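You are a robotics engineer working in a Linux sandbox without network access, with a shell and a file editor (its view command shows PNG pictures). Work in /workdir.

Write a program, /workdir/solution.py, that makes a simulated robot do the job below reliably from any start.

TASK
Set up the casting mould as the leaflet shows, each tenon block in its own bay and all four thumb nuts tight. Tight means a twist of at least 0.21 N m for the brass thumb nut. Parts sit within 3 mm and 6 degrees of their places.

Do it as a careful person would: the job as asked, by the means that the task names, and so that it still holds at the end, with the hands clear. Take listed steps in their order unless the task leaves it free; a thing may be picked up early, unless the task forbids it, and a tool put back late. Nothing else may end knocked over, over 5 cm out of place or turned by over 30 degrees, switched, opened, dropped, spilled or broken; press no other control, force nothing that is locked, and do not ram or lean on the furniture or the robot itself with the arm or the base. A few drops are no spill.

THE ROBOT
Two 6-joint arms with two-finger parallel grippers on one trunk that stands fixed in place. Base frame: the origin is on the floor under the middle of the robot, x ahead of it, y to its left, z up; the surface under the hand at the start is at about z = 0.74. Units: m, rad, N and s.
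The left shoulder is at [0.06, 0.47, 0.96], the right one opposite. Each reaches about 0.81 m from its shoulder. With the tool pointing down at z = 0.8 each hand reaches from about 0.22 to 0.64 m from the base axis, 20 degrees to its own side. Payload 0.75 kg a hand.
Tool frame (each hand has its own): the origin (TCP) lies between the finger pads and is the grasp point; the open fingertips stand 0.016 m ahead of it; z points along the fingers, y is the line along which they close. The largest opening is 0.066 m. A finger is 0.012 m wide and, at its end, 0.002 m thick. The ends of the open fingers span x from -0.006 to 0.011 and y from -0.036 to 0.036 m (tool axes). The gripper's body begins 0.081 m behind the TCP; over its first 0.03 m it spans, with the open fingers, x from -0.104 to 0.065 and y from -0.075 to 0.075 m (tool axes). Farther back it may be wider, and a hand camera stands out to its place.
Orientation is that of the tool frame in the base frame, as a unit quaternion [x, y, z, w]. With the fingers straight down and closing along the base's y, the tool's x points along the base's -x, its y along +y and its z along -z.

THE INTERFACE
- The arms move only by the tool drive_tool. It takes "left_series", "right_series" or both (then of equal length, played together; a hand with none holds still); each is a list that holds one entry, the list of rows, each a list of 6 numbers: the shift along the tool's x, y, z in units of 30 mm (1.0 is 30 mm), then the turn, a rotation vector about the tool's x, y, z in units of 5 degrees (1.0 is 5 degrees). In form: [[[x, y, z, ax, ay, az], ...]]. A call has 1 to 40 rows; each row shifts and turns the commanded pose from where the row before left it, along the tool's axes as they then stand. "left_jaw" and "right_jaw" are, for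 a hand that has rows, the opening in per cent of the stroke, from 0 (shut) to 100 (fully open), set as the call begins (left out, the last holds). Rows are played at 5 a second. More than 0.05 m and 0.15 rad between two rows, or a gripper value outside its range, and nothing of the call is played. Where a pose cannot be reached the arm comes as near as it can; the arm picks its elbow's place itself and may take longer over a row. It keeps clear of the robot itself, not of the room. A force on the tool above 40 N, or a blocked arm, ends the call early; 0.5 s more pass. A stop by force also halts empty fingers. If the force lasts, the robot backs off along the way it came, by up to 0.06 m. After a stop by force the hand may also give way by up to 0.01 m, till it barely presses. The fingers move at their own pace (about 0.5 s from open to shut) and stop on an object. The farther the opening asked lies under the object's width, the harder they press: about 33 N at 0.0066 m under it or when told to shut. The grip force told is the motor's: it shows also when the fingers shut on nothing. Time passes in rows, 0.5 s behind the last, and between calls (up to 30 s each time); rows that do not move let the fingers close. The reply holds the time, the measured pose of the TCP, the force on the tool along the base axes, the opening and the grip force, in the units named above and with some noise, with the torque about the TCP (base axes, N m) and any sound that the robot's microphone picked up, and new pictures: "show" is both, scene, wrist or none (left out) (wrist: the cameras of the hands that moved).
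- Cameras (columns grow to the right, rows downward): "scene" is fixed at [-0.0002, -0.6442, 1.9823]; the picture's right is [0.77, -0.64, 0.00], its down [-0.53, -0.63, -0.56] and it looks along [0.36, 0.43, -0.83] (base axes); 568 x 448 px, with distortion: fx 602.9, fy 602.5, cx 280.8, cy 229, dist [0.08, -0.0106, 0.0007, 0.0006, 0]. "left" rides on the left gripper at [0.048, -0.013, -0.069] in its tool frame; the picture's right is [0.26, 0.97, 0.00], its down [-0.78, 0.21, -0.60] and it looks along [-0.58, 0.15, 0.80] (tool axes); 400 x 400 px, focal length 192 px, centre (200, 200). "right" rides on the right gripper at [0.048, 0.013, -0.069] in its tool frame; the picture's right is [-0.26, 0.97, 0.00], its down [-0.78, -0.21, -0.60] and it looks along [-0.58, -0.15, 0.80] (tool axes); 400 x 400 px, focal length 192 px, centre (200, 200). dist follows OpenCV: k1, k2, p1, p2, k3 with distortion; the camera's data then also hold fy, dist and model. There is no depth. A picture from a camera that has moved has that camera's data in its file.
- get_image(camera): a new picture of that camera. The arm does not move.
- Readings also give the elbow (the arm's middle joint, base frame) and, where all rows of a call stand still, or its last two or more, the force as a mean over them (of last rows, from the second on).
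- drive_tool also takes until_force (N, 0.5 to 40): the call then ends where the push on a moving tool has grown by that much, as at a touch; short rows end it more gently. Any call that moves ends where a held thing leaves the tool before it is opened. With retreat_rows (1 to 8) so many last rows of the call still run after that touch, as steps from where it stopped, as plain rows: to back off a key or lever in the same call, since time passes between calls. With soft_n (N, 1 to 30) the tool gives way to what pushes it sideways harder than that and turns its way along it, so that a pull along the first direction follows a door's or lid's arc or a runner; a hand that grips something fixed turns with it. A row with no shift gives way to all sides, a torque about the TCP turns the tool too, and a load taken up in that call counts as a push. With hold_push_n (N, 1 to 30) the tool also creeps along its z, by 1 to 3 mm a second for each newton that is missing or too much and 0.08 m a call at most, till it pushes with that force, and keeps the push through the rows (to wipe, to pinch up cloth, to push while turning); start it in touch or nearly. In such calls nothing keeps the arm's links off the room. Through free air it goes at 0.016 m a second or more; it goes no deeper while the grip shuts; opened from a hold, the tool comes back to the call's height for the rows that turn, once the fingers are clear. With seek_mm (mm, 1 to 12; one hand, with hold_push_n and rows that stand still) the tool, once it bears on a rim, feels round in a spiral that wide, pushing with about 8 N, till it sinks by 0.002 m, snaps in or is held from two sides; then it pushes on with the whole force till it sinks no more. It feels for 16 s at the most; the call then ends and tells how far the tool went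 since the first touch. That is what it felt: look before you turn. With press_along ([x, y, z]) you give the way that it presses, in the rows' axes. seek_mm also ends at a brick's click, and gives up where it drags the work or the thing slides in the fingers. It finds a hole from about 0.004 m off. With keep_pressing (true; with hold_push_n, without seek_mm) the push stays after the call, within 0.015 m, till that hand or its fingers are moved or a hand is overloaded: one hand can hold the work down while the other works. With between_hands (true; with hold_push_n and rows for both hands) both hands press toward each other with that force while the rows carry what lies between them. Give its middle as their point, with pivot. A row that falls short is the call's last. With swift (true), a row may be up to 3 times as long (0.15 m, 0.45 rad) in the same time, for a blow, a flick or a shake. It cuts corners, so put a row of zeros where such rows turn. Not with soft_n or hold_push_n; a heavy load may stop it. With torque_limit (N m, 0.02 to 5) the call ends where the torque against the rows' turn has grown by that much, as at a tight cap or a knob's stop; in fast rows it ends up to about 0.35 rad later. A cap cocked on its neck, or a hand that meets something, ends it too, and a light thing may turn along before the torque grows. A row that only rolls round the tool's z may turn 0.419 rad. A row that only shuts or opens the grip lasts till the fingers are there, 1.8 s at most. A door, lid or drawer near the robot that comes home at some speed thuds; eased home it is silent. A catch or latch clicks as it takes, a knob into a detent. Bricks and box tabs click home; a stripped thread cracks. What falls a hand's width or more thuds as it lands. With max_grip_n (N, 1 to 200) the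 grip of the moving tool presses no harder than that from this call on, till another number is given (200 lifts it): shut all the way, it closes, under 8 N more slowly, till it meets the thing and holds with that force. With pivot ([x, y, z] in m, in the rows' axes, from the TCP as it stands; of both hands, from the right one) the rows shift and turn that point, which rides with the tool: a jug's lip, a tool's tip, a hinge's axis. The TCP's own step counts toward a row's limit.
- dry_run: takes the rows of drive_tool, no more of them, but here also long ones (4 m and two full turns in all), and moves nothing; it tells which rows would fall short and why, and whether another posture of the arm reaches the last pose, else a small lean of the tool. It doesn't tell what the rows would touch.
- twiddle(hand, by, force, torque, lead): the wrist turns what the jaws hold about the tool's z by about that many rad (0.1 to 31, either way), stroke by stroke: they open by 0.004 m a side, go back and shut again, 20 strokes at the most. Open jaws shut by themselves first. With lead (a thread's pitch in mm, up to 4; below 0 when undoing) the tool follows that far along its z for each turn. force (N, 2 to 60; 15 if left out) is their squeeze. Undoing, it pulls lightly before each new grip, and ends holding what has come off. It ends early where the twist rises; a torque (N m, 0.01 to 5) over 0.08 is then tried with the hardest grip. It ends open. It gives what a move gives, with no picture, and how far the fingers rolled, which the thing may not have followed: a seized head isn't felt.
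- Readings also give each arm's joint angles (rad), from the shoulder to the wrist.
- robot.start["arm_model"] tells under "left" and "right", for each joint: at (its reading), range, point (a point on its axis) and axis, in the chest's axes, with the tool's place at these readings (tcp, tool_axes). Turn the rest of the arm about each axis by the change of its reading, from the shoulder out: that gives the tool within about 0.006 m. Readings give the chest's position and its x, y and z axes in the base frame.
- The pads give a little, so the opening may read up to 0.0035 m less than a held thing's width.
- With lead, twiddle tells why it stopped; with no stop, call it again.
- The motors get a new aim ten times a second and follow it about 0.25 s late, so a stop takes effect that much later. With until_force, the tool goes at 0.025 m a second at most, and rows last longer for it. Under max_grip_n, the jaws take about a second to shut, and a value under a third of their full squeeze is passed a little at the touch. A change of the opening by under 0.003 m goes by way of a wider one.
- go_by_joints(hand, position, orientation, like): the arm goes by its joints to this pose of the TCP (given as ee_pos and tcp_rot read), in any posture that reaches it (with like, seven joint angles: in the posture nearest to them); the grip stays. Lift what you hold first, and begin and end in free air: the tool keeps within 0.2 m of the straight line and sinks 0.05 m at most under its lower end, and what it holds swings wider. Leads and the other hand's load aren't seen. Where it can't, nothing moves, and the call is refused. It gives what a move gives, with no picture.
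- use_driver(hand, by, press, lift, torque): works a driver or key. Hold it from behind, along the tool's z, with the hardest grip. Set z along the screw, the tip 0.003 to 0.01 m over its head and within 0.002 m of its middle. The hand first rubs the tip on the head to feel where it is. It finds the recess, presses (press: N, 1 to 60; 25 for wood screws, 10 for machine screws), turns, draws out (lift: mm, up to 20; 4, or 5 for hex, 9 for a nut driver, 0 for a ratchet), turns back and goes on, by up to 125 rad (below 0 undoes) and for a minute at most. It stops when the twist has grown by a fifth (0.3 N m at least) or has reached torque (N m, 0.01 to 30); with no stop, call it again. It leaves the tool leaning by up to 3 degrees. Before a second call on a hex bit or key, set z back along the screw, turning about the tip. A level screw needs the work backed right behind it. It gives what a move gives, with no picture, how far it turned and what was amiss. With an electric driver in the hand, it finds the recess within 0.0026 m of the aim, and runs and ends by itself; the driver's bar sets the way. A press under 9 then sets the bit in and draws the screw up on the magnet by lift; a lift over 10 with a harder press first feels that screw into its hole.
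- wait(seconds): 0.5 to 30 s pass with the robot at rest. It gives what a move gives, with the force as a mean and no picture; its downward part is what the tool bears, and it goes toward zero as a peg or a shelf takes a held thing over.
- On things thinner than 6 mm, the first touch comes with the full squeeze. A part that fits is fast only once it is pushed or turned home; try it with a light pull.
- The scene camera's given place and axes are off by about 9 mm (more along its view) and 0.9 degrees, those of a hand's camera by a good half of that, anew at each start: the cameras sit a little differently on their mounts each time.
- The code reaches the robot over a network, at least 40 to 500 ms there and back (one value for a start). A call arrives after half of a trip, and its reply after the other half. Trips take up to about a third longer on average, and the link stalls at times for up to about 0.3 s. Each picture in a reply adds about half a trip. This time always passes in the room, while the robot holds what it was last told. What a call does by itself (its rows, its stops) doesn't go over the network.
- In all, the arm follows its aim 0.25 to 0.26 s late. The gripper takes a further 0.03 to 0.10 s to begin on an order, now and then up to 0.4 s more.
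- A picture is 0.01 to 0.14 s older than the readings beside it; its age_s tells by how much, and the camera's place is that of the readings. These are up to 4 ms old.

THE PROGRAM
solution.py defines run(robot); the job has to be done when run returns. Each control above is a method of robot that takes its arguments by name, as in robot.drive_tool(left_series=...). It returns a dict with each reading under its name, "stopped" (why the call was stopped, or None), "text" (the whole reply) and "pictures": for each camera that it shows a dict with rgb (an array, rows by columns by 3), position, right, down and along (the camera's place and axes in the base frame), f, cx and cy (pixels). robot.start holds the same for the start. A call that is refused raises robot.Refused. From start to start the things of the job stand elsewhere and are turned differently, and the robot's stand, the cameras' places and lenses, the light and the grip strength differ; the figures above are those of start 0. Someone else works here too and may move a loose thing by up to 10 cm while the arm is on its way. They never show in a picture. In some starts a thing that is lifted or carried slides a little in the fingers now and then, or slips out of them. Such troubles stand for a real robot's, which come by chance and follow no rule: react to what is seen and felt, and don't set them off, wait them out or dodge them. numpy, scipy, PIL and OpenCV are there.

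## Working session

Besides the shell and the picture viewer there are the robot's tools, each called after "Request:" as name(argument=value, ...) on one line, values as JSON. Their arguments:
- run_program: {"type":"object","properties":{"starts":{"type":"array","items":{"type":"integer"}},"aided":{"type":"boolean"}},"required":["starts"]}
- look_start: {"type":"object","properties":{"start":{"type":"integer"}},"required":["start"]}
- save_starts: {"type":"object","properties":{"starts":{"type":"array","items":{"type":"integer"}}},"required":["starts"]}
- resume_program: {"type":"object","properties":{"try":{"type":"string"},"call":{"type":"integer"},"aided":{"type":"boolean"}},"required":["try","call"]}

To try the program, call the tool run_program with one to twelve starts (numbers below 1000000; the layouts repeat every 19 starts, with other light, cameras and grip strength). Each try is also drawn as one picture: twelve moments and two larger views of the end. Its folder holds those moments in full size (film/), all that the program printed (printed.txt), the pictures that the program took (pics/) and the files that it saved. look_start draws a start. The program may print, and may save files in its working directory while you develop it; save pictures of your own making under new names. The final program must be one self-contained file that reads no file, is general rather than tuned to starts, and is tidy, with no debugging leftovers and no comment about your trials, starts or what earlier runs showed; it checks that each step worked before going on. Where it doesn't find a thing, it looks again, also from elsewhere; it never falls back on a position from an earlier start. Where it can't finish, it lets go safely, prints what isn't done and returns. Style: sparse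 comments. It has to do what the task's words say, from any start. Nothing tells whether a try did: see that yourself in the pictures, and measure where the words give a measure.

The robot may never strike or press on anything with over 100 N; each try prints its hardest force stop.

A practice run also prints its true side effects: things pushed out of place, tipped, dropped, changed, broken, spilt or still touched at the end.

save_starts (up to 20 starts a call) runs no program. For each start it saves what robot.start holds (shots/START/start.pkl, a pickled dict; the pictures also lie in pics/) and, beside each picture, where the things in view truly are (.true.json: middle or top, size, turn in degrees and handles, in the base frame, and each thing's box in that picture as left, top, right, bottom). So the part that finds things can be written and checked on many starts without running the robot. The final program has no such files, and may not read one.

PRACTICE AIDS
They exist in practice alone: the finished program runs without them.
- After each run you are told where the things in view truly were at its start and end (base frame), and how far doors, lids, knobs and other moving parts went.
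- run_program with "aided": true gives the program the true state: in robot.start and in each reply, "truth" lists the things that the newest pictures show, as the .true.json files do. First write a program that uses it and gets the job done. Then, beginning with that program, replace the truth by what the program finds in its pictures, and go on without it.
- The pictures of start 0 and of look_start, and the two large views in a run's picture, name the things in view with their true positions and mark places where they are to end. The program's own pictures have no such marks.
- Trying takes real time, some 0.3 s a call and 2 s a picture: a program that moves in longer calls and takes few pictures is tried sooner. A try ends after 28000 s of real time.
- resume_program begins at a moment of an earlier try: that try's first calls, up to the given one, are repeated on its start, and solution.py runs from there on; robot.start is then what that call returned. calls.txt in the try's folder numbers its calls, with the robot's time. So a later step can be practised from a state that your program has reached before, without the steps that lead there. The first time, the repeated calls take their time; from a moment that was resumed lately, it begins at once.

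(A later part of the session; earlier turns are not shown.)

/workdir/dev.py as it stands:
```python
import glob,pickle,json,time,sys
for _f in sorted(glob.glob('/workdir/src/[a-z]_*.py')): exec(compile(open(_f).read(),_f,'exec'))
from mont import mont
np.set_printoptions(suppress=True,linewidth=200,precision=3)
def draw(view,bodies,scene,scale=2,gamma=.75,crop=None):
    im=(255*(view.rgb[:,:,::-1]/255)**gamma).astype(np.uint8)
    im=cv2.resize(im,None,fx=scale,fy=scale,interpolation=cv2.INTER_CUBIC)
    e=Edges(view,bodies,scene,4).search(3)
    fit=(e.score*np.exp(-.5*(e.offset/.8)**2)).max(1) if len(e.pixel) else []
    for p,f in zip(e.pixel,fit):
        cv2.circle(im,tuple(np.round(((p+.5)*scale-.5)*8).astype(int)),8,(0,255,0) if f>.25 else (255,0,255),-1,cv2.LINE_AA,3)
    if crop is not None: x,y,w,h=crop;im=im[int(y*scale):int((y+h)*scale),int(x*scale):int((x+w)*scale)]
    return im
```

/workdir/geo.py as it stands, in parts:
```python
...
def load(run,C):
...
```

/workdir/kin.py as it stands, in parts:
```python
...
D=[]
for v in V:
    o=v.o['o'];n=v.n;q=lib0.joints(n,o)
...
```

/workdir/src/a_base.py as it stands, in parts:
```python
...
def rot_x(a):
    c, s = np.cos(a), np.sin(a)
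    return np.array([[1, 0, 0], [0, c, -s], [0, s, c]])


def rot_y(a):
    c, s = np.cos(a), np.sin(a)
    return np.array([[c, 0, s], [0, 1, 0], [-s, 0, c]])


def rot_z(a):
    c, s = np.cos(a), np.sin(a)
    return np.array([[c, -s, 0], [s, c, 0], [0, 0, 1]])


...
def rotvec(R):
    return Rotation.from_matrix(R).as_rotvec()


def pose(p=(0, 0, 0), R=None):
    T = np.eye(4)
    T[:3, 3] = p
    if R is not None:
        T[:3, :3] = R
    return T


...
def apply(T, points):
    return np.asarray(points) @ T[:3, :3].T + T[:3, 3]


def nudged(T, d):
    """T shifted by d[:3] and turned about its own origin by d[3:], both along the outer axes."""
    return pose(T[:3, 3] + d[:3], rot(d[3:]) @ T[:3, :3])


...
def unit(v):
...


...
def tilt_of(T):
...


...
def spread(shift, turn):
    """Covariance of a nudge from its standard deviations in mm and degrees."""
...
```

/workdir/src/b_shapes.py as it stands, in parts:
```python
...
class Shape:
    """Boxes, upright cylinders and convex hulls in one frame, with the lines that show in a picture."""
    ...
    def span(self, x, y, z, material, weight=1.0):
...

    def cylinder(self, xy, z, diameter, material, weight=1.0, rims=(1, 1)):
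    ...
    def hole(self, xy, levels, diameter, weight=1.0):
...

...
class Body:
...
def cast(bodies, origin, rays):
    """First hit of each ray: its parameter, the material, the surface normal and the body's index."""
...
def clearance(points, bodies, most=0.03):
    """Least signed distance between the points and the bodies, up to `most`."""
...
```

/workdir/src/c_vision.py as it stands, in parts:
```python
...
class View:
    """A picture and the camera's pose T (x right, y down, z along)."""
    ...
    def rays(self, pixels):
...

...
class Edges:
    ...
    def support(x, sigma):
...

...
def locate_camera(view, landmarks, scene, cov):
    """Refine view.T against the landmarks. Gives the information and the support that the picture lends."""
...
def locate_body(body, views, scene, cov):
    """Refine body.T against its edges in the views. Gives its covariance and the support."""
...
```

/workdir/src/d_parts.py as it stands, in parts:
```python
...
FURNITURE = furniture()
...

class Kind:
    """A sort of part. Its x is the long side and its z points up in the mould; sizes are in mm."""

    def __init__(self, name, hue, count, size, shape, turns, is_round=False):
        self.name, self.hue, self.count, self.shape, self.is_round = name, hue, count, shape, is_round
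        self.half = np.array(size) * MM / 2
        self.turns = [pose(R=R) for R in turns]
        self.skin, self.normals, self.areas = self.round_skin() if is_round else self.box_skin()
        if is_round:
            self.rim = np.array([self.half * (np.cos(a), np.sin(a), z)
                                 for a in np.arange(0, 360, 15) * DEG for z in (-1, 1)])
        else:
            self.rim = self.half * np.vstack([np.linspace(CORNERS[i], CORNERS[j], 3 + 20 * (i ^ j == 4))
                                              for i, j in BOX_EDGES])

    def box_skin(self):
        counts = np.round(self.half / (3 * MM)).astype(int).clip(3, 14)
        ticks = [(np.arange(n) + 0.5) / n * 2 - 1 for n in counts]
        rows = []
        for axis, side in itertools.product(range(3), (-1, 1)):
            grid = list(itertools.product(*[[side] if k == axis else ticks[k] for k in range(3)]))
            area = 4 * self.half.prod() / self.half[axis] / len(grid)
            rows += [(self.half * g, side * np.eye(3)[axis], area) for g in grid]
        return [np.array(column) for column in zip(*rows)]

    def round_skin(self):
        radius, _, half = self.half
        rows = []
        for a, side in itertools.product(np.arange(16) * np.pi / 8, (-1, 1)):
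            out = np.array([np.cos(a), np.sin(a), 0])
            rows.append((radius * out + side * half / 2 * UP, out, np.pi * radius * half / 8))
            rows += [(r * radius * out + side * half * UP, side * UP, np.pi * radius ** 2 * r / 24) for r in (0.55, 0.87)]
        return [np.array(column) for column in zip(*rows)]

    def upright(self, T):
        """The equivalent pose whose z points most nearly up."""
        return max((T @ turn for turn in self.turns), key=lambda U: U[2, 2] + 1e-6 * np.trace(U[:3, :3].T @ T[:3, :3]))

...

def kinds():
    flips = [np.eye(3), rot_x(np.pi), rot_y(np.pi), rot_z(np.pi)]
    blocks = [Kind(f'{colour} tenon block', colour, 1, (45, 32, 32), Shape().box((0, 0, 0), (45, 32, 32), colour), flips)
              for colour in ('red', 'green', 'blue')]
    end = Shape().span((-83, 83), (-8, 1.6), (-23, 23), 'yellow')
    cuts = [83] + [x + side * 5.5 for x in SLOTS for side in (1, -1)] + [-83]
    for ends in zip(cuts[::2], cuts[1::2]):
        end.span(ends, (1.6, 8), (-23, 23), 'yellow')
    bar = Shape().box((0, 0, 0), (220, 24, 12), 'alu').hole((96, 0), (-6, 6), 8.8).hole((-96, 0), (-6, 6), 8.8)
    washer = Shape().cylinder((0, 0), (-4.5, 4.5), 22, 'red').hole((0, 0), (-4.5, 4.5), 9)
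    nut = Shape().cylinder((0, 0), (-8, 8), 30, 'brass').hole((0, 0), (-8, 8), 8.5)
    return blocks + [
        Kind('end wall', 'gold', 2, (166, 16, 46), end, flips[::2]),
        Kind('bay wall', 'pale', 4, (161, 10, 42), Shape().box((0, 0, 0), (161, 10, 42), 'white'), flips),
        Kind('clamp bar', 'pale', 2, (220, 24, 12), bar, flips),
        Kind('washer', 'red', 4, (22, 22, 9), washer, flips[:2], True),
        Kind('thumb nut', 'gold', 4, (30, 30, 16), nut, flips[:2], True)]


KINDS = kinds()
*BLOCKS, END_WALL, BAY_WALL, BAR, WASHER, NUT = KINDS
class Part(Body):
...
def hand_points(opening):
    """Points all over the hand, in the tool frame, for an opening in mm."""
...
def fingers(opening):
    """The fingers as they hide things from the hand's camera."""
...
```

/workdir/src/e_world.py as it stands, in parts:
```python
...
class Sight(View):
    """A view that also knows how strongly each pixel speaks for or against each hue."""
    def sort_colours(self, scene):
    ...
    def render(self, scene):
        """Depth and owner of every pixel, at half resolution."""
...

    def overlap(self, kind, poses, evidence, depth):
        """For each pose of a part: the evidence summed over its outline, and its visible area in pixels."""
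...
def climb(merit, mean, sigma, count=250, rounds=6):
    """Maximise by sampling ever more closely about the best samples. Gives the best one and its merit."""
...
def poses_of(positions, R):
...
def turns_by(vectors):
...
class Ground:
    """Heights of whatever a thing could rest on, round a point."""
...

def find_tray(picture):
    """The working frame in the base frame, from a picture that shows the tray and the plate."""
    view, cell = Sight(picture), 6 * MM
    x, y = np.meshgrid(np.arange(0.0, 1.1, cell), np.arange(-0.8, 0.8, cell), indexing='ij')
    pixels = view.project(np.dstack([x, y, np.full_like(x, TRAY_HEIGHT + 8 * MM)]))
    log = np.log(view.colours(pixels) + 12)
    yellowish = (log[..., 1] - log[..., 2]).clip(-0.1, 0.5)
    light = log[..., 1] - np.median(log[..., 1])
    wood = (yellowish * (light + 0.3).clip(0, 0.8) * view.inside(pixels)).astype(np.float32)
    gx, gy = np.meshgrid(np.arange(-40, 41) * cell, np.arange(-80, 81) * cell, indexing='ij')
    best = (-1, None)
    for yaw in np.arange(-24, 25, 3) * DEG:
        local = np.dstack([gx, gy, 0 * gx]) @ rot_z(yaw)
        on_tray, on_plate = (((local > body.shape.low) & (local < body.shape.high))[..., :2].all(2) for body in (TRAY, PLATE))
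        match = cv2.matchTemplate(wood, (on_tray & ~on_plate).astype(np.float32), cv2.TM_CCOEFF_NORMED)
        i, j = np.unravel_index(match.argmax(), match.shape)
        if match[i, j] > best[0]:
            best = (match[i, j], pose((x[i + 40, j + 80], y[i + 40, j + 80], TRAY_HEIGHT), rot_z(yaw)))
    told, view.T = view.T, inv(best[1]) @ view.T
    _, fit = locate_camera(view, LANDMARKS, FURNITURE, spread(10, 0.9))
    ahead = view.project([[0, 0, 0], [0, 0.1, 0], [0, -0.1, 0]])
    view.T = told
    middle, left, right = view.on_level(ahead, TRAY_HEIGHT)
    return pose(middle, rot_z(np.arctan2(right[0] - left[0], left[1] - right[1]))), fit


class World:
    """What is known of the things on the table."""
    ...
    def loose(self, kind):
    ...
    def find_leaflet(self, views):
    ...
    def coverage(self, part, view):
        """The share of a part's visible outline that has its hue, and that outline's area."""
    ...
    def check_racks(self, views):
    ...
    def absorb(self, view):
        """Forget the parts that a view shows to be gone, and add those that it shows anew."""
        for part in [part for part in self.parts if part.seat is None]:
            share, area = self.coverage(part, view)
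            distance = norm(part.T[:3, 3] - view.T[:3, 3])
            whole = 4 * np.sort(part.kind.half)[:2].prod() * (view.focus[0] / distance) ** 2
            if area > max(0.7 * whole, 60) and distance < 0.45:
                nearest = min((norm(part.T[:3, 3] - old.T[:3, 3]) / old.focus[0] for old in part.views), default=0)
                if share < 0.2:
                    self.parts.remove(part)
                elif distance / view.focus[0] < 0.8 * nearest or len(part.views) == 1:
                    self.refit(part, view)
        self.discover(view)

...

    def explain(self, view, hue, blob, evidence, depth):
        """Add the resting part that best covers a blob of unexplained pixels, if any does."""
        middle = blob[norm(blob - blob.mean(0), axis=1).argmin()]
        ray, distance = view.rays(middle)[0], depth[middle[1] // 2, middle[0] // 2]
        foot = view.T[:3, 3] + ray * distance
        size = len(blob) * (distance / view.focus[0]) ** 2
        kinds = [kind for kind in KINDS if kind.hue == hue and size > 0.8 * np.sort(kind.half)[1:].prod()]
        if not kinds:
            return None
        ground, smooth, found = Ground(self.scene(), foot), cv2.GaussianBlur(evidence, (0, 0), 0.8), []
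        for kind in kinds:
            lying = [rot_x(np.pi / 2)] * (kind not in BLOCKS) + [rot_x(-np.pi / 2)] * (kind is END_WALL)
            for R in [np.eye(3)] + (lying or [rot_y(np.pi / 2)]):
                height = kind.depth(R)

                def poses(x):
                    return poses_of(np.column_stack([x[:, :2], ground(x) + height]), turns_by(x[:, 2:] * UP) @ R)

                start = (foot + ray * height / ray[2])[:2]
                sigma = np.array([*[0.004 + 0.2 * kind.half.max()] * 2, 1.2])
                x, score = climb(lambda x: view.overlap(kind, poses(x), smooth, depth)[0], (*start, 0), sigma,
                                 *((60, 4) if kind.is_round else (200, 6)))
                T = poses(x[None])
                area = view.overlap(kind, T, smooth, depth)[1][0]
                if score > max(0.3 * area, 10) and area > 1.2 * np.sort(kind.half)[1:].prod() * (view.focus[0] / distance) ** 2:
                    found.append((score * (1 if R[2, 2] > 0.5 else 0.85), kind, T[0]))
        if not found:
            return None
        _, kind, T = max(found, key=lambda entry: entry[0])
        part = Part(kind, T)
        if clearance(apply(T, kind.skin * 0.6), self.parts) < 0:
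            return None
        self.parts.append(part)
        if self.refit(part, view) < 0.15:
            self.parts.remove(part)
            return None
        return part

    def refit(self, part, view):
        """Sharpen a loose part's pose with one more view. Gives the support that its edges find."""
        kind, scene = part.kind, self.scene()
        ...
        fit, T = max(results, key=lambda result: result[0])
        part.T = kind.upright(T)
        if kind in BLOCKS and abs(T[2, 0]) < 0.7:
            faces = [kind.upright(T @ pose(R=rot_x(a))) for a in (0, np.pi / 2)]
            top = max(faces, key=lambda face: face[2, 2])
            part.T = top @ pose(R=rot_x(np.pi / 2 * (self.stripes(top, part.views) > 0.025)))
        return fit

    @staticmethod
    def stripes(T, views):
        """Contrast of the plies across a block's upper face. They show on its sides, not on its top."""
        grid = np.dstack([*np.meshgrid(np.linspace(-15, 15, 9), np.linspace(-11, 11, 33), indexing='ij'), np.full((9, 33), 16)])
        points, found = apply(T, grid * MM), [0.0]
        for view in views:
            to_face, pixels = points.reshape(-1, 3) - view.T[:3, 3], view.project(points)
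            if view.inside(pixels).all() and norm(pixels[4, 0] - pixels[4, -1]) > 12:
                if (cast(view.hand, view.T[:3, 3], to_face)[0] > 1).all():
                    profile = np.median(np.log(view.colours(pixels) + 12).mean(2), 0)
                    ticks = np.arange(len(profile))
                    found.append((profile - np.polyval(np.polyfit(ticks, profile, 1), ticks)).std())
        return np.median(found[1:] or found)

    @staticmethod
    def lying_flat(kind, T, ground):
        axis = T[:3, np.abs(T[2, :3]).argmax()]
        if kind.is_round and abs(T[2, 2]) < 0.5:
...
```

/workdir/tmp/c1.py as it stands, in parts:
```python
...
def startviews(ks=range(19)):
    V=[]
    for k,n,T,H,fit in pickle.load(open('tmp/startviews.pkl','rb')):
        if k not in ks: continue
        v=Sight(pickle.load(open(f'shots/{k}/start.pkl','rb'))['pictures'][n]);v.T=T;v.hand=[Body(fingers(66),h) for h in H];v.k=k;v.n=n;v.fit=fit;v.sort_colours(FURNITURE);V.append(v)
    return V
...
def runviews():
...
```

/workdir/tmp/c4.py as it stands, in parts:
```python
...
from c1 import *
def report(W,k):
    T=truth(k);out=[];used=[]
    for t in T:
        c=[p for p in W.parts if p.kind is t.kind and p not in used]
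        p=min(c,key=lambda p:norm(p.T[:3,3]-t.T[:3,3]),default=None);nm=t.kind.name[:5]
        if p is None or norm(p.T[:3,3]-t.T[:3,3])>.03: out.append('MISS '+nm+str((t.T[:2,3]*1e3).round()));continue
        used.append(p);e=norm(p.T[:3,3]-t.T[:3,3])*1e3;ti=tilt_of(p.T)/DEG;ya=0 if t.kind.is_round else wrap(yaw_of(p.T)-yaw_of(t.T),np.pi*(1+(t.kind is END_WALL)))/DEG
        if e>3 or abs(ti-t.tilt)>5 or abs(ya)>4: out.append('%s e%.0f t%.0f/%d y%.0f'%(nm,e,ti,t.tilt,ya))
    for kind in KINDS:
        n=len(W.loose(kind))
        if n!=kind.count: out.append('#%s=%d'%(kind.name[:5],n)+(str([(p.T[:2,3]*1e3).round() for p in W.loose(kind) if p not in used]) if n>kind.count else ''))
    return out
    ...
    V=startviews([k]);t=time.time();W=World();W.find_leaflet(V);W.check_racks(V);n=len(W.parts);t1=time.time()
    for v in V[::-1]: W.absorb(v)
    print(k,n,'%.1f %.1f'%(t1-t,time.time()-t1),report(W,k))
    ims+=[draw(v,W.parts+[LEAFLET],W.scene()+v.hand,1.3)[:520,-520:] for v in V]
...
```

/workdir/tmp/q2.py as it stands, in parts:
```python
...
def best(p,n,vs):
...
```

View /workdir/tmp/a.png

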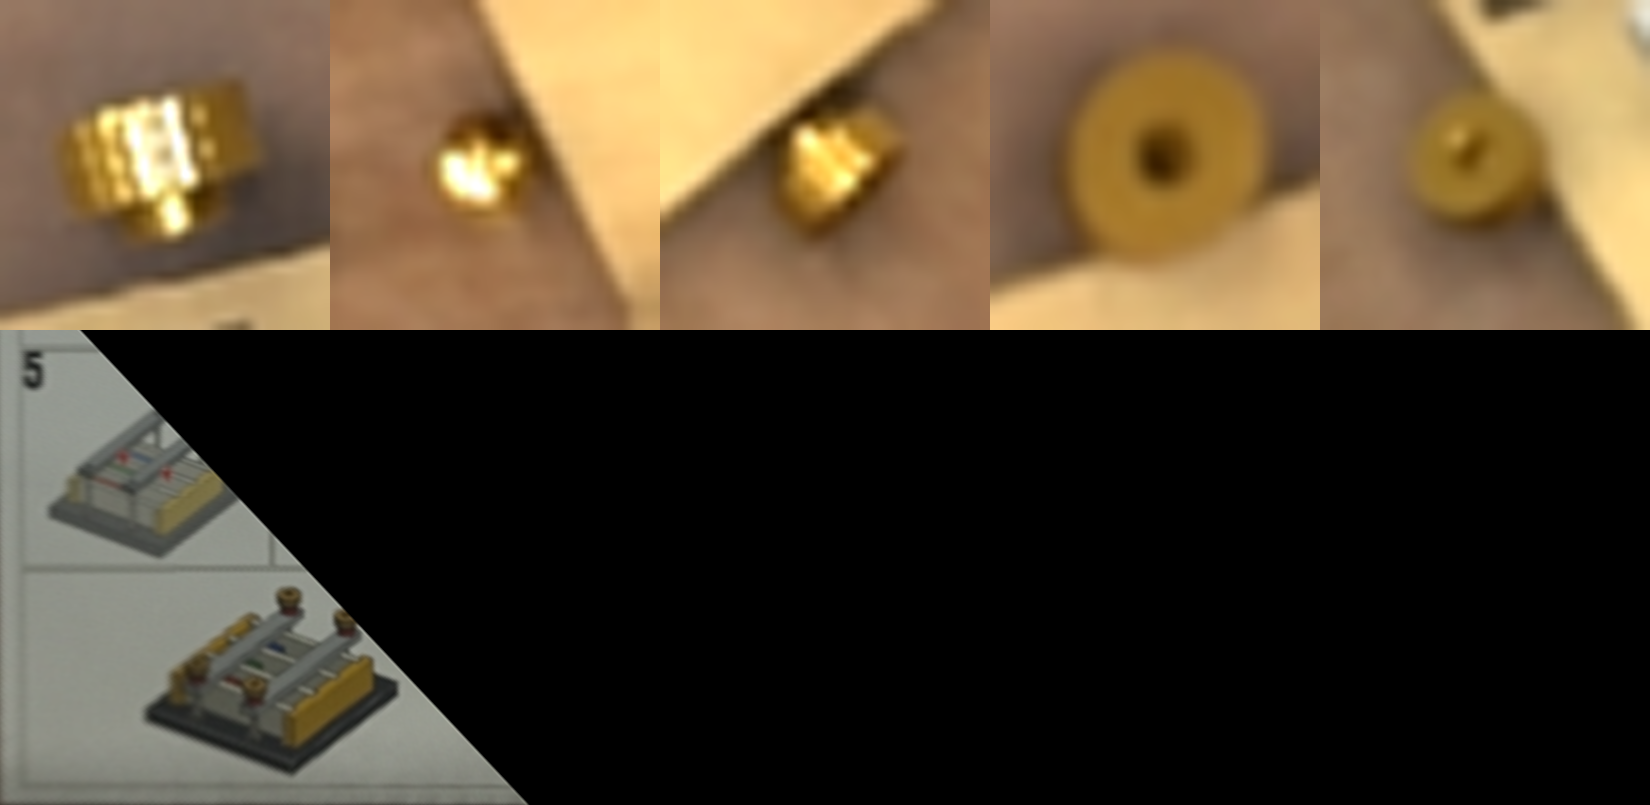

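```bash
cd /workdir && export OPENBLAS_NUM_THREADS=1 && python3 - <<'E'
s=open('src/d_parts.py').read()
a=s.index("class Kind:");b=s.index("    def box_skin")
s=s[:a]+'''class Kind:
    """A sort of part. Its x is the long side and its z points up in the mould; sizes are in mm.

    `turns` leave it looking the same, `rests` are the other ways in which it can lie, and a round part has a
    `profile` of radius and height, from the top down."""

    def __init__(self, name, hue, size, shape, turns, rests, profile=None):
        self.name, self.hue, self.shape, self.is_round = name, hue, shape, profile is not None
        self.half = np.array(size) * MM / 2
        self.turns, self.rests = [pose(R=R) for R in turns], [np.eye(3)] + rests
        if self.is_round:
            profile = np.array(profile) * MM
            self.skin, self.normals, self.areas = self.round_skin(profile)
            self.rim = np.array([(r * np.cos(a), r * np.sin(a), z) for a in np.arange(0, 360, 15) * DEG for r, z in profile])
        else:
            self.skin, self.normals, self.areas = self.box_skin()
            self.rim = self.half * np.vstack([np.linspace(CORNERS[i], CORNERS[j], 3 + 20 * (i ^ j == 4))
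                                              for i, j in BOX_EDGES])

'''+s[b:]
a=s.index("    def round_skin");b=s.index("    def upright")
s=s[:a]+'''    @staticmethod
    def round_skin(profile):
        line, rows = np.vstack([(0, profile[0, 1]), profile, (0, profile[-1, 1])]), []
        for start, step in zip(line, np.diff(line, axis=0)):
            for share, a in itertools.product((0.3, 0.8) if step[0] > 0 else (0.22, 0.72), np.arange(16) * np.pi / 8):
                (r, z), out, (dr, dz) = start + share * step, np.array([np.cos(a), np.sin(a), 0]), unit(step)
                rows.append((r * out + z * UP, dr * UP - dz * out, np.pi * r * norm(step) / 16))
        return [np.array(column) for column in zip(*rows)]

'''+s[b:]
a=s.index("def kinds():");b=s.index("    end = Shape()")
s=s[:a]+'''def kinds():
    flips, side = [np.eye(3), rot_x(np.pi), rot_y(np.pi), rot_z(np.pi)], rot_x(np.pi / 2)
    blocks = [Kind(f'{colour} tenon block', colour, (45, 32, 32), Shape().box((0, 0, 0), (45, 32, 32), colour),
                   flips, [rot_y(np.pi / 2)]) for colour in ('red', 'green', 'blue')]
'''+s[b:]
a=s.index("    nut = Shape()");b=s.index("KINDS = kinds()")
s=s[:a]+'''    nut = Shape().cylinder((0, 0), (-2, 8), 30, 'brass').cylinder((0, 0), (-8, -2), 15, 'brass').hole((0, 0), (-8, 8), 8.5)
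    return blocks + [
        Kind('end wall', 'gold', (166, 16, 46), end, flips[::2], [side, side.T]),
        Kind('bay wall', 'pale', (161, 10, 42), Shape().box((0, 0, 0), (161, 10, 42), 'white'), flips, [side]),
        Kind('clamp bar', 'pale', (220, 24, 12), bar, flips, [side]),
        Kind('washer', 'red', (22, 22, 9), washer, flips[:2], [side], [(11, 4.5), (11, -4.5)]),
        Kind('thumb nut', 'gold', (30, 30, 16), nut, flips[:1], [side, flips[1], rot_x(39 * DEG)],
             [(15, 8), (15, -2), (7.5, -8)])]


'''+s[b:]
open('src/d_parts.py','w').write(s)

s=open('src/e_world.py').read()
a=s.index("    def explain(");b=s.index("    @staticmethod\n    def stripes")
s=s[:a]+'''    def explain(self, view, hue, blob, evidence, depth):
        """Add the resting part that best covers a blob of unexplained pixels, if any does."""
        middle = blob[norm(blob - blob.mean(0), axis=1).argmin()]
        ray, distance = view.rays(middle)[0], depth[middle[1] // 2, middle[0] // 2]
        foot, scale = view.T[:3, 3] + ray * distance, (view.focus[0] / distance) ** 2
        kinds = [kind for kind in KINDS if kind.hue == hue and len(blob) > 0.8 * kind.quarter * scale]
        if not kinds:
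            return None
        ground, seen, found = Ground(self.scene(), foot), [(view, cv2.GaussianBlur(evidence, (0, 0), 0.8), depth)], []
        for kind in kinds:
            for R in kind.rests:
                T = best_resting(kind, R, foot + ray * kind.depth(R) / ray[2], ground, seen)
                score, area = overlaps(kind, T[None], seen)[:, 0]
                if score > max(0.3 * area, 10) and area > 1.2 * kind.quarter * scale:
                    found.append((score * (1 if R is kind.rests[0] else 0.85), kind, T))
        if not found:
            return None
        _, kind, T = max(found, key=lambda entry: entry[0])
        if clearance(apply(T, kind.skin * 0.6), self.parts) < 0:
            return None
        part = Part(kind, T)
        self.parts.append(part)
        if self.refit(part, view) < 0.15:
            self.parts.remove(part)
            return None
        return part

    def refit(self, part, view):
        """Sharpen a loose part's pose with one more view. Gives the support that its edges find."""
        kind, scene, start = part.kind, self.scene(), part.T
        part.views = sorted(part.views, key=lambda old: -self.coverage(part, old)[1])[:2] + [view]
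        ground, slant, results = Ground(self.scene(part), start[:3, 3]), np.clip(0.2 / kind.half.max(), 2, 15), []

        def settle(T):
            part.T = lying_flat(kind, T, ground)
            level = np.ptp(ground(apply(part.T, kind.rim * 1.05))) < 2 * MM
            fit = locate_body(part, part.views, scene, spread((3, 3, 0.3), (0.2, 0.2, slant)))[1]
            results.append((fit, 0.06 * level + 0.03 * (part.T[2, 2] ** 2 > 0.9), part.T))
            return fit * level

        def polish(T):
            part.T = T
            results.append((locate_body(part, part.views, scene, spread(2, slant * 0.4))[1], 0, part.T))

        if settle(start) < 0.45:
            seen = [(old, *self.evidence_for(part, old)) for old in part.views]
            rested = [best_resting(kind, R, start[:3, 3], ground, seen) for R in kind.rests]
            order = np.argsort(-overlaps(kind, np.array(rested), seen)[0])
            polish(start)
            for T in [rested[k] for k in order[:3]]:
                settle(T)
            for T in (start, rested[0], rested[order[0] or order[1]]):
                polish(best_leaning(kind, T, slant * DEG, ground, seen))
            scores = overlaps(kind, np.array([T for *_, T in results]), seen)[0]
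            results = [(fit, bonus + score / max(scores.max(), 1), T) for (fit, bonus, T), score in zip(results, scores)]
        fit, _, T = max(results, key=lambda result: result[0] + result[1])
        part.T = kind.upright(T)
        if kind in BLOCKS and abs(T[2, 0]) < 0.7:
            top = max((kind.upright(T @ pose(R=rot_x(a))) for a in (0, np.pi / 2)), key=lambda face: face[2, 2])
            part.T = top @ pose(R=rot_x(np.pi / 2 * (self.stripes(top, part.views) > 0.03)))
        return fit

    def evidence_for(self, part, view):
        """A view's evidence for a part, less what other parts account for, and the depth of what may hide it."""
        scene = self.scene(part, TABLE)
        depth, owner = view.render(scene)
        hue = view.hues[part.kind.hue]
        alike = [k for k, body in enumerate(scene) if body is LEAFLET or body in self.parts and body.kind.hue == part.kind.hue]
        known = np.isin(owner, alike).repeat(2, 0).repeat(2, 1)
        return cv2.GaussianBlur(np.where(known, hue.clip(max=0), hue), (0, 0), 0.8), depth

'''+s[b:]
a=s.index("    @staticmethod\n    def lying_flat")
s=s[:a].rstrip('\n')+'\n\n\n'
s=s.replace('''def find_tray(''','''def overlaps(kind, poses, seen):
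    return sum(np.array(view.overlap(kind, poses, evidence, depth)) for view, evidence, depth in seen)


def best_resting(kind, R, near, ground, seen):
    """Where a part that lies in the attitude R covers the most evidence."""
    def poses(x):
        return poses_of(np.column_stack([x[:, :2], ground(x) + kind.depth(R)]), turns_by(x[:, 2:] * UP) @ R)

    sigma = np.array([*[0.004 + 0.2 * kind.half.max()] * 2, 1.8 if kind.is_round or kind is END_WALL else 1.0])
    x, _ = climb(lambda x: overlaps(kind, poses(x), seen)[0], (*near[:2], 0), sigma, *((70, 5) if kind.is_round else (150, 7)))
    return poses(x[None])[0]


def best_leaning(kind, start, slant, ground, seen):
    """The pose near a first guess, at any tilt, in which a part touches the ground and covers the most evidence."""
    def poses(x):
        return poses_of(start[:3, 3] + x[:, :3], turns_by(x[:, 3:]) @ start[:3, :3])

    def merit(x):
        T = poses(x)
        rim = kind.rim @ T[:, :3, :3].transpose(0, 2, 1) + T[:, None, :3, 3]
        afloat = np.abs((rim[..., 2] - ground(rim)).min(1))
        score, area = overlaps(kind, T, seen)
        return score / (area.mean() + 1) - 0.015 * (afloat / MM - 1.5).clip(0)

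    return poses(climb(merit, np.zeros(6), np.r_[[3 * MM] * 3, [1.5 * slant] * 3], 120, 6)[0][None])[0]


def lying_flat(kind, T, ground):
    """The nearest pose in which a part lies level on the ground."""
    axis = T[:3, np.abs(T[2, :3]).argmax()]
    if kind.is_round:
        axis = T[:3, 2] if abs(T[2, 2]) > 0.5 else UP - T[2, 2] * T[:3, 2]
    axis = unit(axis * np.sign(axis[2]))
    R = rot(unit(np.cross(axis, UP)) * np.arccos(min(axis[2], 1))) @ T[:3, :3]
    level = np.percentile(ground(apply(pose(T[:3, 3], R), kind.rim * 0.9)), 95)
    return pose((*T[:2, 3], level + kind.depth(R)), R)


def find_tray(''')
s=s.replace('''            whole = 4 * np.sort(part.kind.half)[:2].prod() * (view.focus[0] / distance) ** 2
            if area > max(0.7 * whole, 60) and distance < 0.45:
                nearest = min((norm(part.T[:3, 3] - old.T[:3, 3]) / old.focus[0] for old in part.views), default=0)
                if share < 0.2:
                    self.parts.remove(part)
                elif distance / view.focus[0] < 0.8 * nearest or len(part.views) == 1:
                    self.refit(part, view)
''','''            if area > max(2 * part.kind.quarter * (view.focus[0] / distance) ** 2, 60) and distance < 0.45:
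                if share < 0.2:
                    self.parts.remove(part)
                elif len(part.views) == 1 or area > 2 * max((self.coverage(part, old)[1] for old in part.views), default=area):
                    self.refit(part, view)
''')
open('src/e_world.py','w').write(s)
s=open('src/d_parts.py').read()
s=s.replace("        self.turns, self.rests =","        self.quarter = np.sort(self.half)[1:].prod()\n        self.turns, self.rests =")
open('src/d_parts.py','w').write(s)
s=open('tmp/c4.py').read()
s=s.replace("kind.count","COUNT[kind]").replace("def report","COUNT=dict(zip(KINDS,(1,1,1,2,4,2,4,4)))\ndef report").replace("for v in V[::-1]:","for v in V:")
s=s.replace("    for kind in KINDS:\n","    out+=['nut t%.0f'%(tilt_of(p.T)/DEG) for p in W.loose(NUT) if p not in used and tilt_of(p.T)>.1]\n    for kind in KINDS:\n")
open('tmp/c4.py','w').write(s)
E
cat > tmp/c5.py <<'E'
import sys;sys.path.insert(0,'/workdir/tmp')
from c4 import *
R=runviews();ims=[]
for k in(3,7):
    V=startviews([k])[:1]+[v for v in R if v.k==k][::3];t=time.time()
    for v in V: v.sort_colours(FURNITURE)
    W=World();W.find_leaflet(V[:4]);W.check_racks(V[:6]);n=len(W.parts);t1=time.time()
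    for v in V: W.absorb(v)
    print(k,n,'%.1f %.1f'%(t1-t,time.time()-t1),report(W,k))
E
python3 tmp/c4.py 5 8 11 0 1 2 3 4 6 7 > tmp/o1 & python3 tmp/c5.py; wait; cat tmp/o1
```

```text
3 8 0.8 4.2 ['MISS blue [-146. -360.]', '#blue =0']
7 8 0.8 3.0 ['washe e1 t0/180 y0', '#washe=5[array([-163.,  -46.])]', '#thumb=3']
5 5 0.3 2.6 ['red t e1 t90/0 y1', 'MISS end w[178.  64.]', 'end w e4 t0/0 y-0', 'washe e10 t71/0 y0', 'washe e8 t90/0 y0', 'nut t90', '#end w=1', '#thumb=6[array([194.,  22.]), array([ -72., -268.]), array([-147.,  -64.]), array([-156.,  190.]), array([199.,  -6.])]']
8 7 0.3 2.5 ['red t e3 t13/0 y-7', 'green e2 t0/90 y1', 'blue  e1 t0/90 y-1', 'washe e4 t20/0 y0', 'thumb e6 t50/0 y0', 'nut t23']
11 8 0.3 1.3 []
0 7 0.3 1.3 ['blue  e3 t29/17 y8', 'end w e3 t0/0 y180']
1 8 0.3 2.1 ['red t e14 t6/0 y2', '#washe=6[array([-185., -166.]), array([-171., -180.])]']
2 7 0.3 1.7 ['blue  e2 t10/0 y-4', 'MISS end w[134. 340.]', 'thumb e3 t0/23 y0', 'nut t29']
3 8 0.3 1.6 []
4 7 0.3 1.7 ['green e3 t18/0 y-3', 'nut t48', 'nut t101']
6 7 0.3 1.3 ['#thumb=3']
7 8 0.3 0.8 ['washe e1 t0/180 y0']
```

```bash
cd /workdir && export OPENBLAS_NUM_THREADS=1 && cat > src/f_arm.py <<'E'
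# ---------------------------------------------------------------- the arms

UPPER_ARM, FOREARM, TOOL_LENGTH = np.array([0.06, 0, 0.3]), 0.3, 0.1997
FLANGE = np.array([[0, 0, 1.0], [0, 1, 0], [-1, 0, 0]])
LOWER = np.array([-2.0, -1.6, 0.3, -2.9, 0.22, -2.9])
UPPER = np.array([2.0, 1.2, 2.73, 2.9, 2.1, 2.9])
DOWN = np.diag([-1.0, 1, -1])
PARKED = np.array([0, -0.65, 1.05, 0, 1.35, 0])


class Trouble(Exception):
    """A step went wrong in a way that another attempt may put right."""


def chain(q):
    """Points on the joint axes, the axes and the tool's pose, all in the shoulder's frame."""
    waist = rot_z(q[0])
    elbow = waist @ rot_y(q[1]) @ UPPER_ARM
    forearm = waist @ rot_y(q[1] + q[2] - np.pi / 2)
    wrist = elbow + FOREARM * forearm[:, 0]
    hand = forearm @ rot_x(q[3]) @ rot_y(q[4])
    R = hand @ rot_x(q[5]) @ FLANGE
    points = np.array([0 * elbow, 0 * elbow, elbow, wrist, wrist, wrist])
    axes = np.array([UP, waist[:, 1], waist[:, 1], forearm[:, 0], hand[:, 1], hand[:, 0]])
    return points, axes, pose(wrist + TOOL_LENGTH * R[:, 2], R)


def forward(q):
    return chain(q)[2]


def joints_for(T):
    """Joint angles for tool poses in the shoulder's frame. Beyond reach the elbow is straight."""
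    wrist = T[..., :3, 3] - TOOL_LENGTH * T[..., :3, 2]
    x, y, z = np.moveaxis(wrist, -1, 0)
    a, b, d, bend = norm(UPPER_ARM), FOREARM, norm(wrist, axis=-1), np.arctan2(UPPER_ARM[0], UPPER_ARM[2])
    waist = np.arctan2(y, x)
    shoulder = np.arctan2(np.hypot(x, y), z) - np.arccos(np.clip((a * a + d * d - b * b) / (2 * a * d), -1, 1)) - bend
    elbow = np.pi - np.arccos(np.clip((a * a + b * b - d * d) / (2 * a * b), -1, 1)) + bend
    c, s, cp, sp = np.cos(waist), np.sin(waist), np.sin(shoulder + elbow), -np.cos(shoulder + elbow)
    forearm = np.stack([np.stack(row, -1) for row in ((c * cp, s * cp, -sp), (-s, c, 0 * c), (c * sp, s * sp, cp))], -2)
    W = forearm @ T[..., :3, :3] @ FLANGE.T
    return np.stack([waist, shoulder, elbow, np.arctan2(W[..., 1, 0], -W[..., 2, 0]), np.arccos(W[..., 0, 0].clip(-1, 1)),
                     np.arctan2(W[..., 0, 1], W[..., 0, 2])], -1)


def strain(q):
    """A cost that grows as joints near their limits, and is infinite beyond them."""
    room = np.minimum(q - LOWER, UPPER - q)
    cost = ((1 - room / [0.3, 0.12, 0.4, 0.8, 0.5, 0.8]).clip(0) ** 2 * [1, 1, 2, 1, 1, 1]).sum(-1)
    return np.where(room.min(-1) > 0, cost + 0.03 * (q[..., 3] ** 2 + q[..., 5] ** 2), np.inf)


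def ramp(start, end, step=0.045):
    """Joint angles, row by row, that ease from one posture to another."""
    samples = [forward(start + share * (end - start)) for share in np.linspace(0, 1, 7)]
    steps = np.array([gap(a, b) for a, b in zip(samples, samples[1:])])
    count = 6 * max(norm(steps[:, :3], axis=1).max() / step, norm(steps[:, 3:], axis=1).max() / (3 * step))
    count = int(np.ceil(count))
    shares = np.cumsum(np.r_[0.5, np.ones(count - 1), 0.5]) / count if count > 1 else [1.0]
    return [start + share * (end - start) for share in shares]


class Arm:
    """One arm. It learns from its camera how far its true pose lies from its readings."""

    PRIOR = np.r_[[1.7 * DEG] * 6, 20 * MM, 20 * MM, 5 * MM, [0.7 * DEG] * 3, [4 * MM] * 3, [0.4 * DEG] * 3]

    def __init__(self, robot, name):
        self.robot, self.name = robot, name
        self.signs = np.array([-1, 1, 1, -1, 1, -1]) if name == 'left' else np.ones(6)
        start = robot.start
        self.shoulder = pose(self.told(start)[:3, 3] - forward(self.angles(start))[:3, 3])
        self.mount = inv(self.told(start)) @ View(start['pictures'][name]).T
        self.origin, self.drift = self.shoulder, np.eye(4)
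        self.errors, self.cov, self.fixes = np.zeros(18), np.diag(self.PRIOR ** 2), []
        self.held, self.grip = None, None
        self.read(start)
        self.aim, self.adrift = self.q, True

    def told(self, reply):
        return pose(reply[f'{self.name}_ee_pos'], Rotation.from_quat(reply[f'{self.name}_tcp_rot']).as_matrix())

    def angles(self, reply):
        return np.array(reply[f'{self.name}_joint angles'])[[0, 1, 3, 4, 5, 6]] * self.signs

    def read(self, reply):
        """Take in the readings; the told pose refines the coarser joint angles."""
        q = self.angles(reply)
        points, axes, T = chain(q)
        weight = 1 / np.repeat([1e-4, 7e-4], 3)
        J = np.hstack([np.cross(axes, T[:3, 3] - points), axes]).T * weight[:, None]
        miss = gap(self.shoulder @ T, self.told(reply)) * weight
        self.q = q + np.linalg.solve(J.T @ J + np.eye(6) / 8e-4 ** 2, J.T @ miss)
        self.opening = reply[f'{self.name}_grip_width'] / MM
        self.reply = reply

    @property
    def base(self):
        return nudged(self.origin, self.errors[6:12])

    def tool(self, q=None):
        return self.drift @ self.base @ forward((self.q if q is None else q) + self.errors[:6])

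    def solve(self, T):
        return joints_for(inv(self.drift @ self.base) @ T) - self.errors[:6]

    def camera(self, q):
        """The camera's expected pose and how it depends on the errors."""
        base = self.base
        points, axes, T = chain(q + self.errors[:6])
        tool = base @ T
        camera = tool @ nudged(self.mount, self.errors[12:])
        axes, eye = axes @ base[:3, :3].T, camera[:3, 3]
        J = np.zeros((6, 18))
        J[:, :6] = np.hstack([np.cross(axes, eye - apply(base, points)), axes]).T
        J[:, 6:12] = np.eye(6)
        J[:3, 9:12] = np.cross(np.eye(3), eye - base[:3, 3]).T
        J[:3, 12:15] = J[3:, 15:] = tool[:3, :3]
        return camera, J

    def learn(self):
        for _ in range(3):
            info, pull = np.diag(self.PRIOR ** -2), -self.errors / self.PRIOR ** 2
            for q, seen, weight in self.fixes:
                camera, J = self.camera(q)
                miss = gap(camera, seen)
                doubt = np.linalg.inv(np.eye(6) + weight @ J @ self.cov @ J.T) @ weight
                weight = weight / (1 + (miss @ doubt @ miss / 25) ** 2)
                info, pull = info + J.T @ weight @ J, pull + J.T @ weight @ miss
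            self.errors = self.errors + np.linalg.solve(info, pull)
            self.cov = np.linalg.inv(info)

    def place_view(self, view, scene):
        """Put a view of this hand where the readings and the landmarks say. Gives information and support."""
        view.T, J = self.camera(view.q)
        tool = self.base @ forward(view.q + self.errors[:6])
        view.hand = [Body(fingers(view.opening), tool)]
        if self.held:
            view.hand.append(Body(self.held.shape, tool @ self.grip))
        expected = view.T
        info, fit = locate_camera(view, LANDMARKS, scene, 2 * J @ self.cov @ J.T + spread(0.5, 0.1))
        if fit < 0.3:
            for body in view.hand:
                body.T = expected @ inv(view.T) @ body.T
            view.T, info = expected, 0 * info
        return info, fit

    def add_fix(self, view, info):
        if info.any():
            weight = np.linalg.inv(np.eye(6) + info @ spread(0.3, 0.05)) @ info
            self.fixes = self.fixes[:10] + self.fixes[10:][-40:] + [(view.q, view.T.copy(), weight)]
            self.learn()

    def calibrate(self, views):
        """Find the errors from scratch, beginning with the view that fits best. Gives how many views agree."""
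        ranked = sorted(views, key=lambda view: -self.place_view(view, FURNITURE)[1])
        for first in range(3):
            self.errors, self.cov, self.fixes = np.zeros(18), np.diag(self.PRIOR ** 2), []
            for view in ranked[first:] + ranked[:first]:
                self.add_fix(view, self.place_view(view, FURNITURE)[0])
            if len(self.fixes) > 0.7 * len(views):
                break
        self.fixes = []
        found = [(view, self.place_view(view, FURNITURE)[0]) for view in views]
        self.cov = np.diag(self.PRIOR ** 2)
        for view, info in found:
            self.add_fix(view, info)
        return len(self.fixes)

    def rows(self, path):
        poses = [forward(q) for q in [self.aim] + path]
        steps = [inv(a) @ b for a, b in zip(poses, poses[1:])]
        return [np.r_[T[:3, 3] / 0.03, rotvec(T[:3, :3]) / (5 * DEG)].tolist() for T in steps]

    def drive(self, path, jaw=None, show=False, **options):
        """Play one row for each posture of the path. `jaw` is the opening in mm."""
        for begin in range(0, len(path), 40):
            piece = list(path[begin:begin + 40])
            call = {f'{self.name}_series': [self.rows(piece)], **options}
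            if jaw is not None:
                call[f'{self.name}_jaw'] = float(np.clip(jaw / 0.66, 0, 100))
            if show and begin + 40 >= len(path):
                call['show'] = 'wrist'
            self.read(self.robot.drive_tool(**call))
            self.aim = piece[-1]
            if self.reply['stopped']:
                self.aim, self.adrift = self.q, True
                raise Trouble(f'the {self.name} arm stopped: {self.reply["stopped"]}')

    def anchor(self, q):
        """Go to a posture by an absolute order, so that the commanded pose is known again."""
        T, like = self.shoulder @ forward(q), np.insert(q * self.signs, 2, 0)
        self.read(self.robot.go_by_joints(hand=self.name, position=T[:3, 3].tolist(), like=like.tolist(),
                                          orientation=Rotation.from_matrix(T[:3, :3]).as_quat().tolist()))
        self.aim, self.adrift = (self.q, True) if self.reply['stopped'] else (q, False)

    def picture(self):
        """The view that came with the last reply."""
        view = Sight(self.reply['pictures'][self.name])
        view.q, view.opening = self.q, self.opening
        return view


E
cat > src/g_plan.py <<'E'
# ---------------------------------------------------------------- planning

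ROOM = Body(Shape().span((-500, 500), (590, 700), (-12, 600), 'none'))
HANDS = {}


def hand_at(T, opening):
    key = int(round(opening))
    if key not in HANDS:
        HANDS[key] = hand_points(key)
    return apply(T, HANDS[key])


def leaning(heading, tilt, roll=0.0):
    return rot_z(heading) @ rot_y(-tilt) @ DOWN @ rot_z(roll)


def room_at(arm, q, scene, most=0.03):
    """Clearance of the hand and its load in a posture."""
    T = arm.tool(q)
    points = hand_at(T, arm.opening)
    if arm.held:
        points = np.vstack([points, apply(T @ arm.grip, np.vstack([arm.held.kind.rim, arm.held.kind.skin]))])
    return clearance(points, scene + [ROOM], most)


def route(arm, start, end, scene, margin=0.025):
    """Postures that lead from one to another clear of everything, or None."""
    ends = [room_at(arm, q, scene) for q in (start, end)]
    places = [arm.tool(q)[:3, 3] for q in (start, end)]

    def is_clear(a, b):
        for q in ramp(a, b, 0.018):
            away = [norm(arm.tool(q)[:3, 3] - place) for place in places]
            wanted = min(margin, *(room - 3 * MM + 0.15 * d for room, d in zip(ends, away)))
            if room_at(arm, q, scene, wanted + MM) < wanted:
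                return False
        return True

    def drawn_in(q, share):
        return np.r_[q[0], q[1:3] + share * (PARKED[1:3] + [0.2, 0.3] - q[1:3]), q[3:]]

    def raised(q, angle):
        return q - [0, angle, 0, 0, 0, 0]

    middle = (start + end) / 2
    ways = [[]] + [[raised(middle, a)] for a in (0.08, 0.2)]
    ways += [[raised(start, a), raised(end, a)] for a in (0.1, 0.2)]
    for share, a in itertools.product((0.25, 0.5, 1.0), (0.0, 0.15)):
        ways += [[drawn_in(raised(q, a), share) for q in vias] for vias in ([middle], [start, end])]
        ways += [[raised(start, 0.15), drawn_in(start, share), drawn_in(end, share), raised(end, 0.15)]] * (a > 0)
    for vias in ways:
        stations = [start] + vias + [end]
        if all(is_clear(a, b) for a, b in zip(stations, stations[1:])):
            return stations[1:]
    return None


def viewpoint(arm, target, distance, scene, swing=0.0, tilt=10 * DEG, roll=0.0):
    """A posture from which the hand's camera sees a point just beyond the fingertips, or None."""
    camera = nudged(arm.mount, arm.errors[12:])
    spot = apply(camera, distance * unit(np.array([0, -0.3, 1])))
    toward = target - arm.base[:3, 3]
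    choices = np.array(list(itertools.product(np.arange(-90, 91, 15), np.arange(-30, 61, 10)))) * DEG
    R = np.array([leaning(np.arctan2(toward[1], toward[0]) + a, b, roll) for a, b in choices])
    poses = poses_of(target - R @ spot, R)
    q = arm.solve(poses)
    cost = strain(q) + 2 * ((choices - [swing, tilt]) ** 2).sum(1)
    for k in np.argsort(cost)[:40]:
        eye = (poses[k] @ camera)[:3, 3]
        if np.isfinite(cost[k]) and clearance(hand_at(poses[k], 66), scene + [ROOM]) > 0.025:
            if cast(scene, eye, (target - eye)[None])[0][0] > 1 - 0.03 / distance:
                return q[k]
    return None


E
cat > src/h_job.py <<'E'
# ---------------------------------------------------------------- the job

class Job:
    def __init__(self, robot):
        self.robot, self.world = robot, World()
        self.left, self.right = self.arms = [Arm(robot, name) for name in ('left', 'right')]

    # ------------------------------------------------ moving and looking

    def travel(self, arm, end, jaw=None, show=False):
        for other in self.arms:
            if other is not arm and not np.allclose(other.aim, PARKED):
                self.park(other)
        self.move(arm, end, jaw, show)

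    def move(self, arm, end, jaw=None, show=False):
        arm.drift = np.eye(4)
        stations = route(arm, arm.q, end, self.world.scene())
        if stations is None:
            raise Trouble(f'no clear way for the {arm.name} arm')
        stations = [arm.aim] + stations
        path = [q for a, b in zip(stations, stations[1:]) for q in ramp(a, b)]
        arm.drive(path + [end] * show, jaw, show)

    def park(self, arm):
        self.move(arm, PARKED)

    def overview(self):
        picture = self.robot.get_image(camera='scene')['pictures']['scene']
        view = Sight(picture)
        view.T = self.overhead
        view.sort_colours(self.world.scene())
        return view

    def survey(self):
        for arm in self.arms:
            arm.anchor(PARKED)
        picture = self.robot.get_image(camera='scene')['pictures']['scene']
        frame, _ = find_tray(picture)
        above = Sight(picture)
        above.T = inv(frame) @ above.T
        locate_camera(above, LANDMARKS, FURNITURE, spread(10, 0.9))
        above.sort_colours(FURNITURE)
        self.overhead = above.T
        self.world.find_leaflet([above])
        views = [above]
        for arm, side in zip(self.arms, (1, -1)):
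            arm.origin = inv(frame) @ arm.shoulder
            taken = []
            for x, y, distance, swing, tilt, roll in SURVEY:
                q = viewpoint(arm, np.array([x, side * y, 0]) * MM, distance * MM, FURNITURE,
                              side * swing * DEG, tilt * DEG, side * roll * DEG)
                if q is not None:
                    self.travel(arm, q, 66, True)
                    taken.append(arm.picture())
            if arm.calibrate(taken) < 4:
                raise Trouble(f'the {arm.name} camera does not find the tray')
            views += taken
        for view in views:
            view.sort_colours(FURNITURE)
        self.world.find_leaflet(views)
        self.world.check_racks(views)
        for view in views:
            self.world.absorb(view)
        return views


# Targets of the first looks, for the left hand: x, y and distance in mm; swing, tilt and roll in degrees.
SURVEY = [(-180, 300, 300, 0, 0, 0), (0, 400, 300, 0, 10, -30), (180, 300, 300, 0, 20, 0), (20, 200, 270, -30, 10, 20),
          (40, 20, 270, 10, 35, 0), (0, 20, 300, -30, 20, -35), (-30, 30, 260, 30, 10, 40), (-170, 60, 300, 20, 0, 0)]


E
cat > tmp/z_log.py <<'E'
import pickle, time as _t, traceback
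class Tap:
    """dev only: logs every call"""
    def __init__(s,r): s.r=r;s.start=r.start;s.Refused=r.Refused;s.log=[];s.tag=''
    def __getattr__(s,n):
        def f(**k):
            o=getattr(s.r,n)(**k);s.log.append((n,k,o,s.tag,[(a.aim.copy(),a.errors.copy()) for a in getattr(s,'arms',[])]));return o
        return f
    def save(s,**extra):
        for n,k,o,*_ in s.log:
            for p in o.get('pictures',{}).values():
                if 'rgb' in p: p['png']=cv2.imencode('.png',p.pop('rgb'))[1]
        pickle.dump(dict(log=s.log,start=s.start,**extra),open('log.pkl','wb'))
def pack(v): return dict(png=cv2.imencode('.png',v.rgb.astype(np.uint8))[1],T=v.T,focus=v.focus,centre=v.centre,dist=v.dist,q=getattr(v,'q',None),opening=getattr(v,'opening',None),hand=[h.T for h in v.hand])
np.set_printoptions(suppress=True,linewidth=200,precision=2)
E
cat > tmp/t1.py <<'E'
def run(robot):
    R=Tap(robot);job=Job(R);R.arms=job.arms;t=_t.process_time()
    try:
        V=job.survey()
        print([len(a.fixes) for a in job.arms],len(V),[len(job.world.loose(k)) for k in KINDS],'t',job.right.reply['time'],'cpu %.1f'%(_t.process_time()-t))
    except Exception: traceback.print_exc();V=[]
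    R.save(views=[pack(v) for v in V])
E
cat > mk.sh <<'E'
#!/bin/bash
cd /workdir; cat src/[a-y]_*.py "$@" > solution.py
E
./mk.sh tmp/z_log.py tmp/t1.py && cat > tmp/c6.py <<'E'
import sys;sys.path.insert(0,'/workdir/tmp')
from c1 import *
class R: start=pickle.load(open('shots/4/start.pkl','rb'))
for C in((.545,.022),(.495,.122)):
  for n,side in(('left',1),('right',-1)):
    a=Arm(R,n);a.origin=inv(pose((*C,.752)))@a.shoulder;q0=PARKED;print(a.shoulder[:3,3],(a.shoulder@forward(PARKED))[:3,2:].T,strain(PARKED))
    for x,y,d,s,t,r in SURVEY:
        t0=time.time();q=viewpoint(a,np.array([x,side*y,0])*MM,d*MM,FURNITURE,side*s*DEG,t*DEG,side*r*DEG)
        if q is None: print('none');continue
        st=route(a,q0,q,FURNITURE);print(q.round(1),len(st),len(ramp(q0,q)),np.abs(a.solve(a.tool(q))-q).max()<1e-6,'%.2f'%(time.time()-t0),end=' | ');q0=q
    print()
E
python3 tmp/c6.py
```

```text
[0.06 0.47 0.96] [[ 0.984  0.    -0.178]
 [ 0.239  0.47   1.476]] 0.0
[-0.5 -0.2  2.1  0.   1.2 -0.1] 1 15 True 0.03 | [-0.2  0.1  1.8  0.   1.1 -0.6] 1 8 True 0.02 | [-0.2  0.5  1.3  0.   1.  -0. ] 1 6 True 0.01 | [-0.3  0.4  1.4 -0.1  1.2  1. ] 1 10 True 0.02 | [-0.8  0.6  1.2  0.1  1.  -0.4] 1 8 True 0.02 | [-0.6  0.5  1.4 -0.2  1.1  0.1] 1 4 True 0.01 | [-0.8  0.6  1.1  0.1  1.3  0.1] 1 5 True 0.01 | [-1.   0.3  1.4  0.   1.4 -0.3] 1 5 True 0.01 | 
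[ 0.06 -0.47  0.96] [[ 0.984  0.    -0.178]
 [ 0.24  -0.47   1.475]] 0.0
[ 0.6 -0.1  2.   0.   1.2  0. ] 1 16 True 0.03 | [ 0.3  0.1  1.8 -0.   1.1  0.6] 1 8 True 0.02 | [ 0.3  0.6  1.2 -0.   1.   0. ] 1 6 True 0.01 | [ 0.4  0.5  1.3  0.1  1.2 -1. ] 1 10 True 0.02 | [ 0.8  0.8  0.9 -0.1  1.1  0.4] 1 9 True 0.02 | [ 0.7  0.6  1.2  0.2  1.1 -0.1] 1 4 True 0.01 | [ 0.9  0.8  0.8 -0.1  1.4 -0.1] 1 5 True 0.01 | [1.  0.5 1.2 0.  1.5 0.3] 1 5 True 0.01 | 
[0.06 0.47 0.96] [[ 0.984  0.    -0.178]
 [ 0.239  0.47   1.476]] 0.0
[-0.3 -0.5  2.3  0.   1.3 -0.1] 1 14 True 0.03 | [-0.  -0.   2.   0.   1.  -0.7] 1 8 True 0.02 | [-0.1  0.3  1.6  0.   0.9 -0. ] 1 7 True 0.01 | [-0.2  0.2  1.8 -0.1  1.   1.1] 1 10 True 0.02 | [-0.7  0.3  1.7  0.2  0.8 -0.5] 1 8 True 0.02 | [-0.5  0.1  1.8 -0.3  0.9  0.2] 1 4 True 0.01 | [-0.8  0.3  1.7  0.1  1.   0. ] 1 5 True 0.01 | [-0.9 -0.   1.9  0.   1.3 -0.3] 1 5 True 0.01 | 
[ 0.06 -0.47  0.96] [[ 0.984  0.    -0.178]
 [ 0.24  -0.47   1.475]] 0.0
[ 0.9 -0.   1.9  0.   1.2  0. ] 1 16 True 0.03 | [ 0.5  0.1  1.8 -0.   1.1  0.6] 1 9 True 0.02 | [ 0.5  0.5  1.3 -0.   1.   0. ] 1 6 True 0.01 | [ 0.6  0.6  1.2  0.1  1.3 -1. ] 1 10 True 0.02 | [ 0.9  0.9  0.6 -0.   1.2  0. ] 1 7 True 0.02 | [ 0.8  0.8  0.8  0.2  1.3 -0. ] 1 3 True 0.01 | [ 1.1  0.8  0.9 -0.2  1.2  0. ] 1 5 True 0.01 | [1.2 0.8 0.7 0.  1.7 0.3] 1 5 True 0.01 | 
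```

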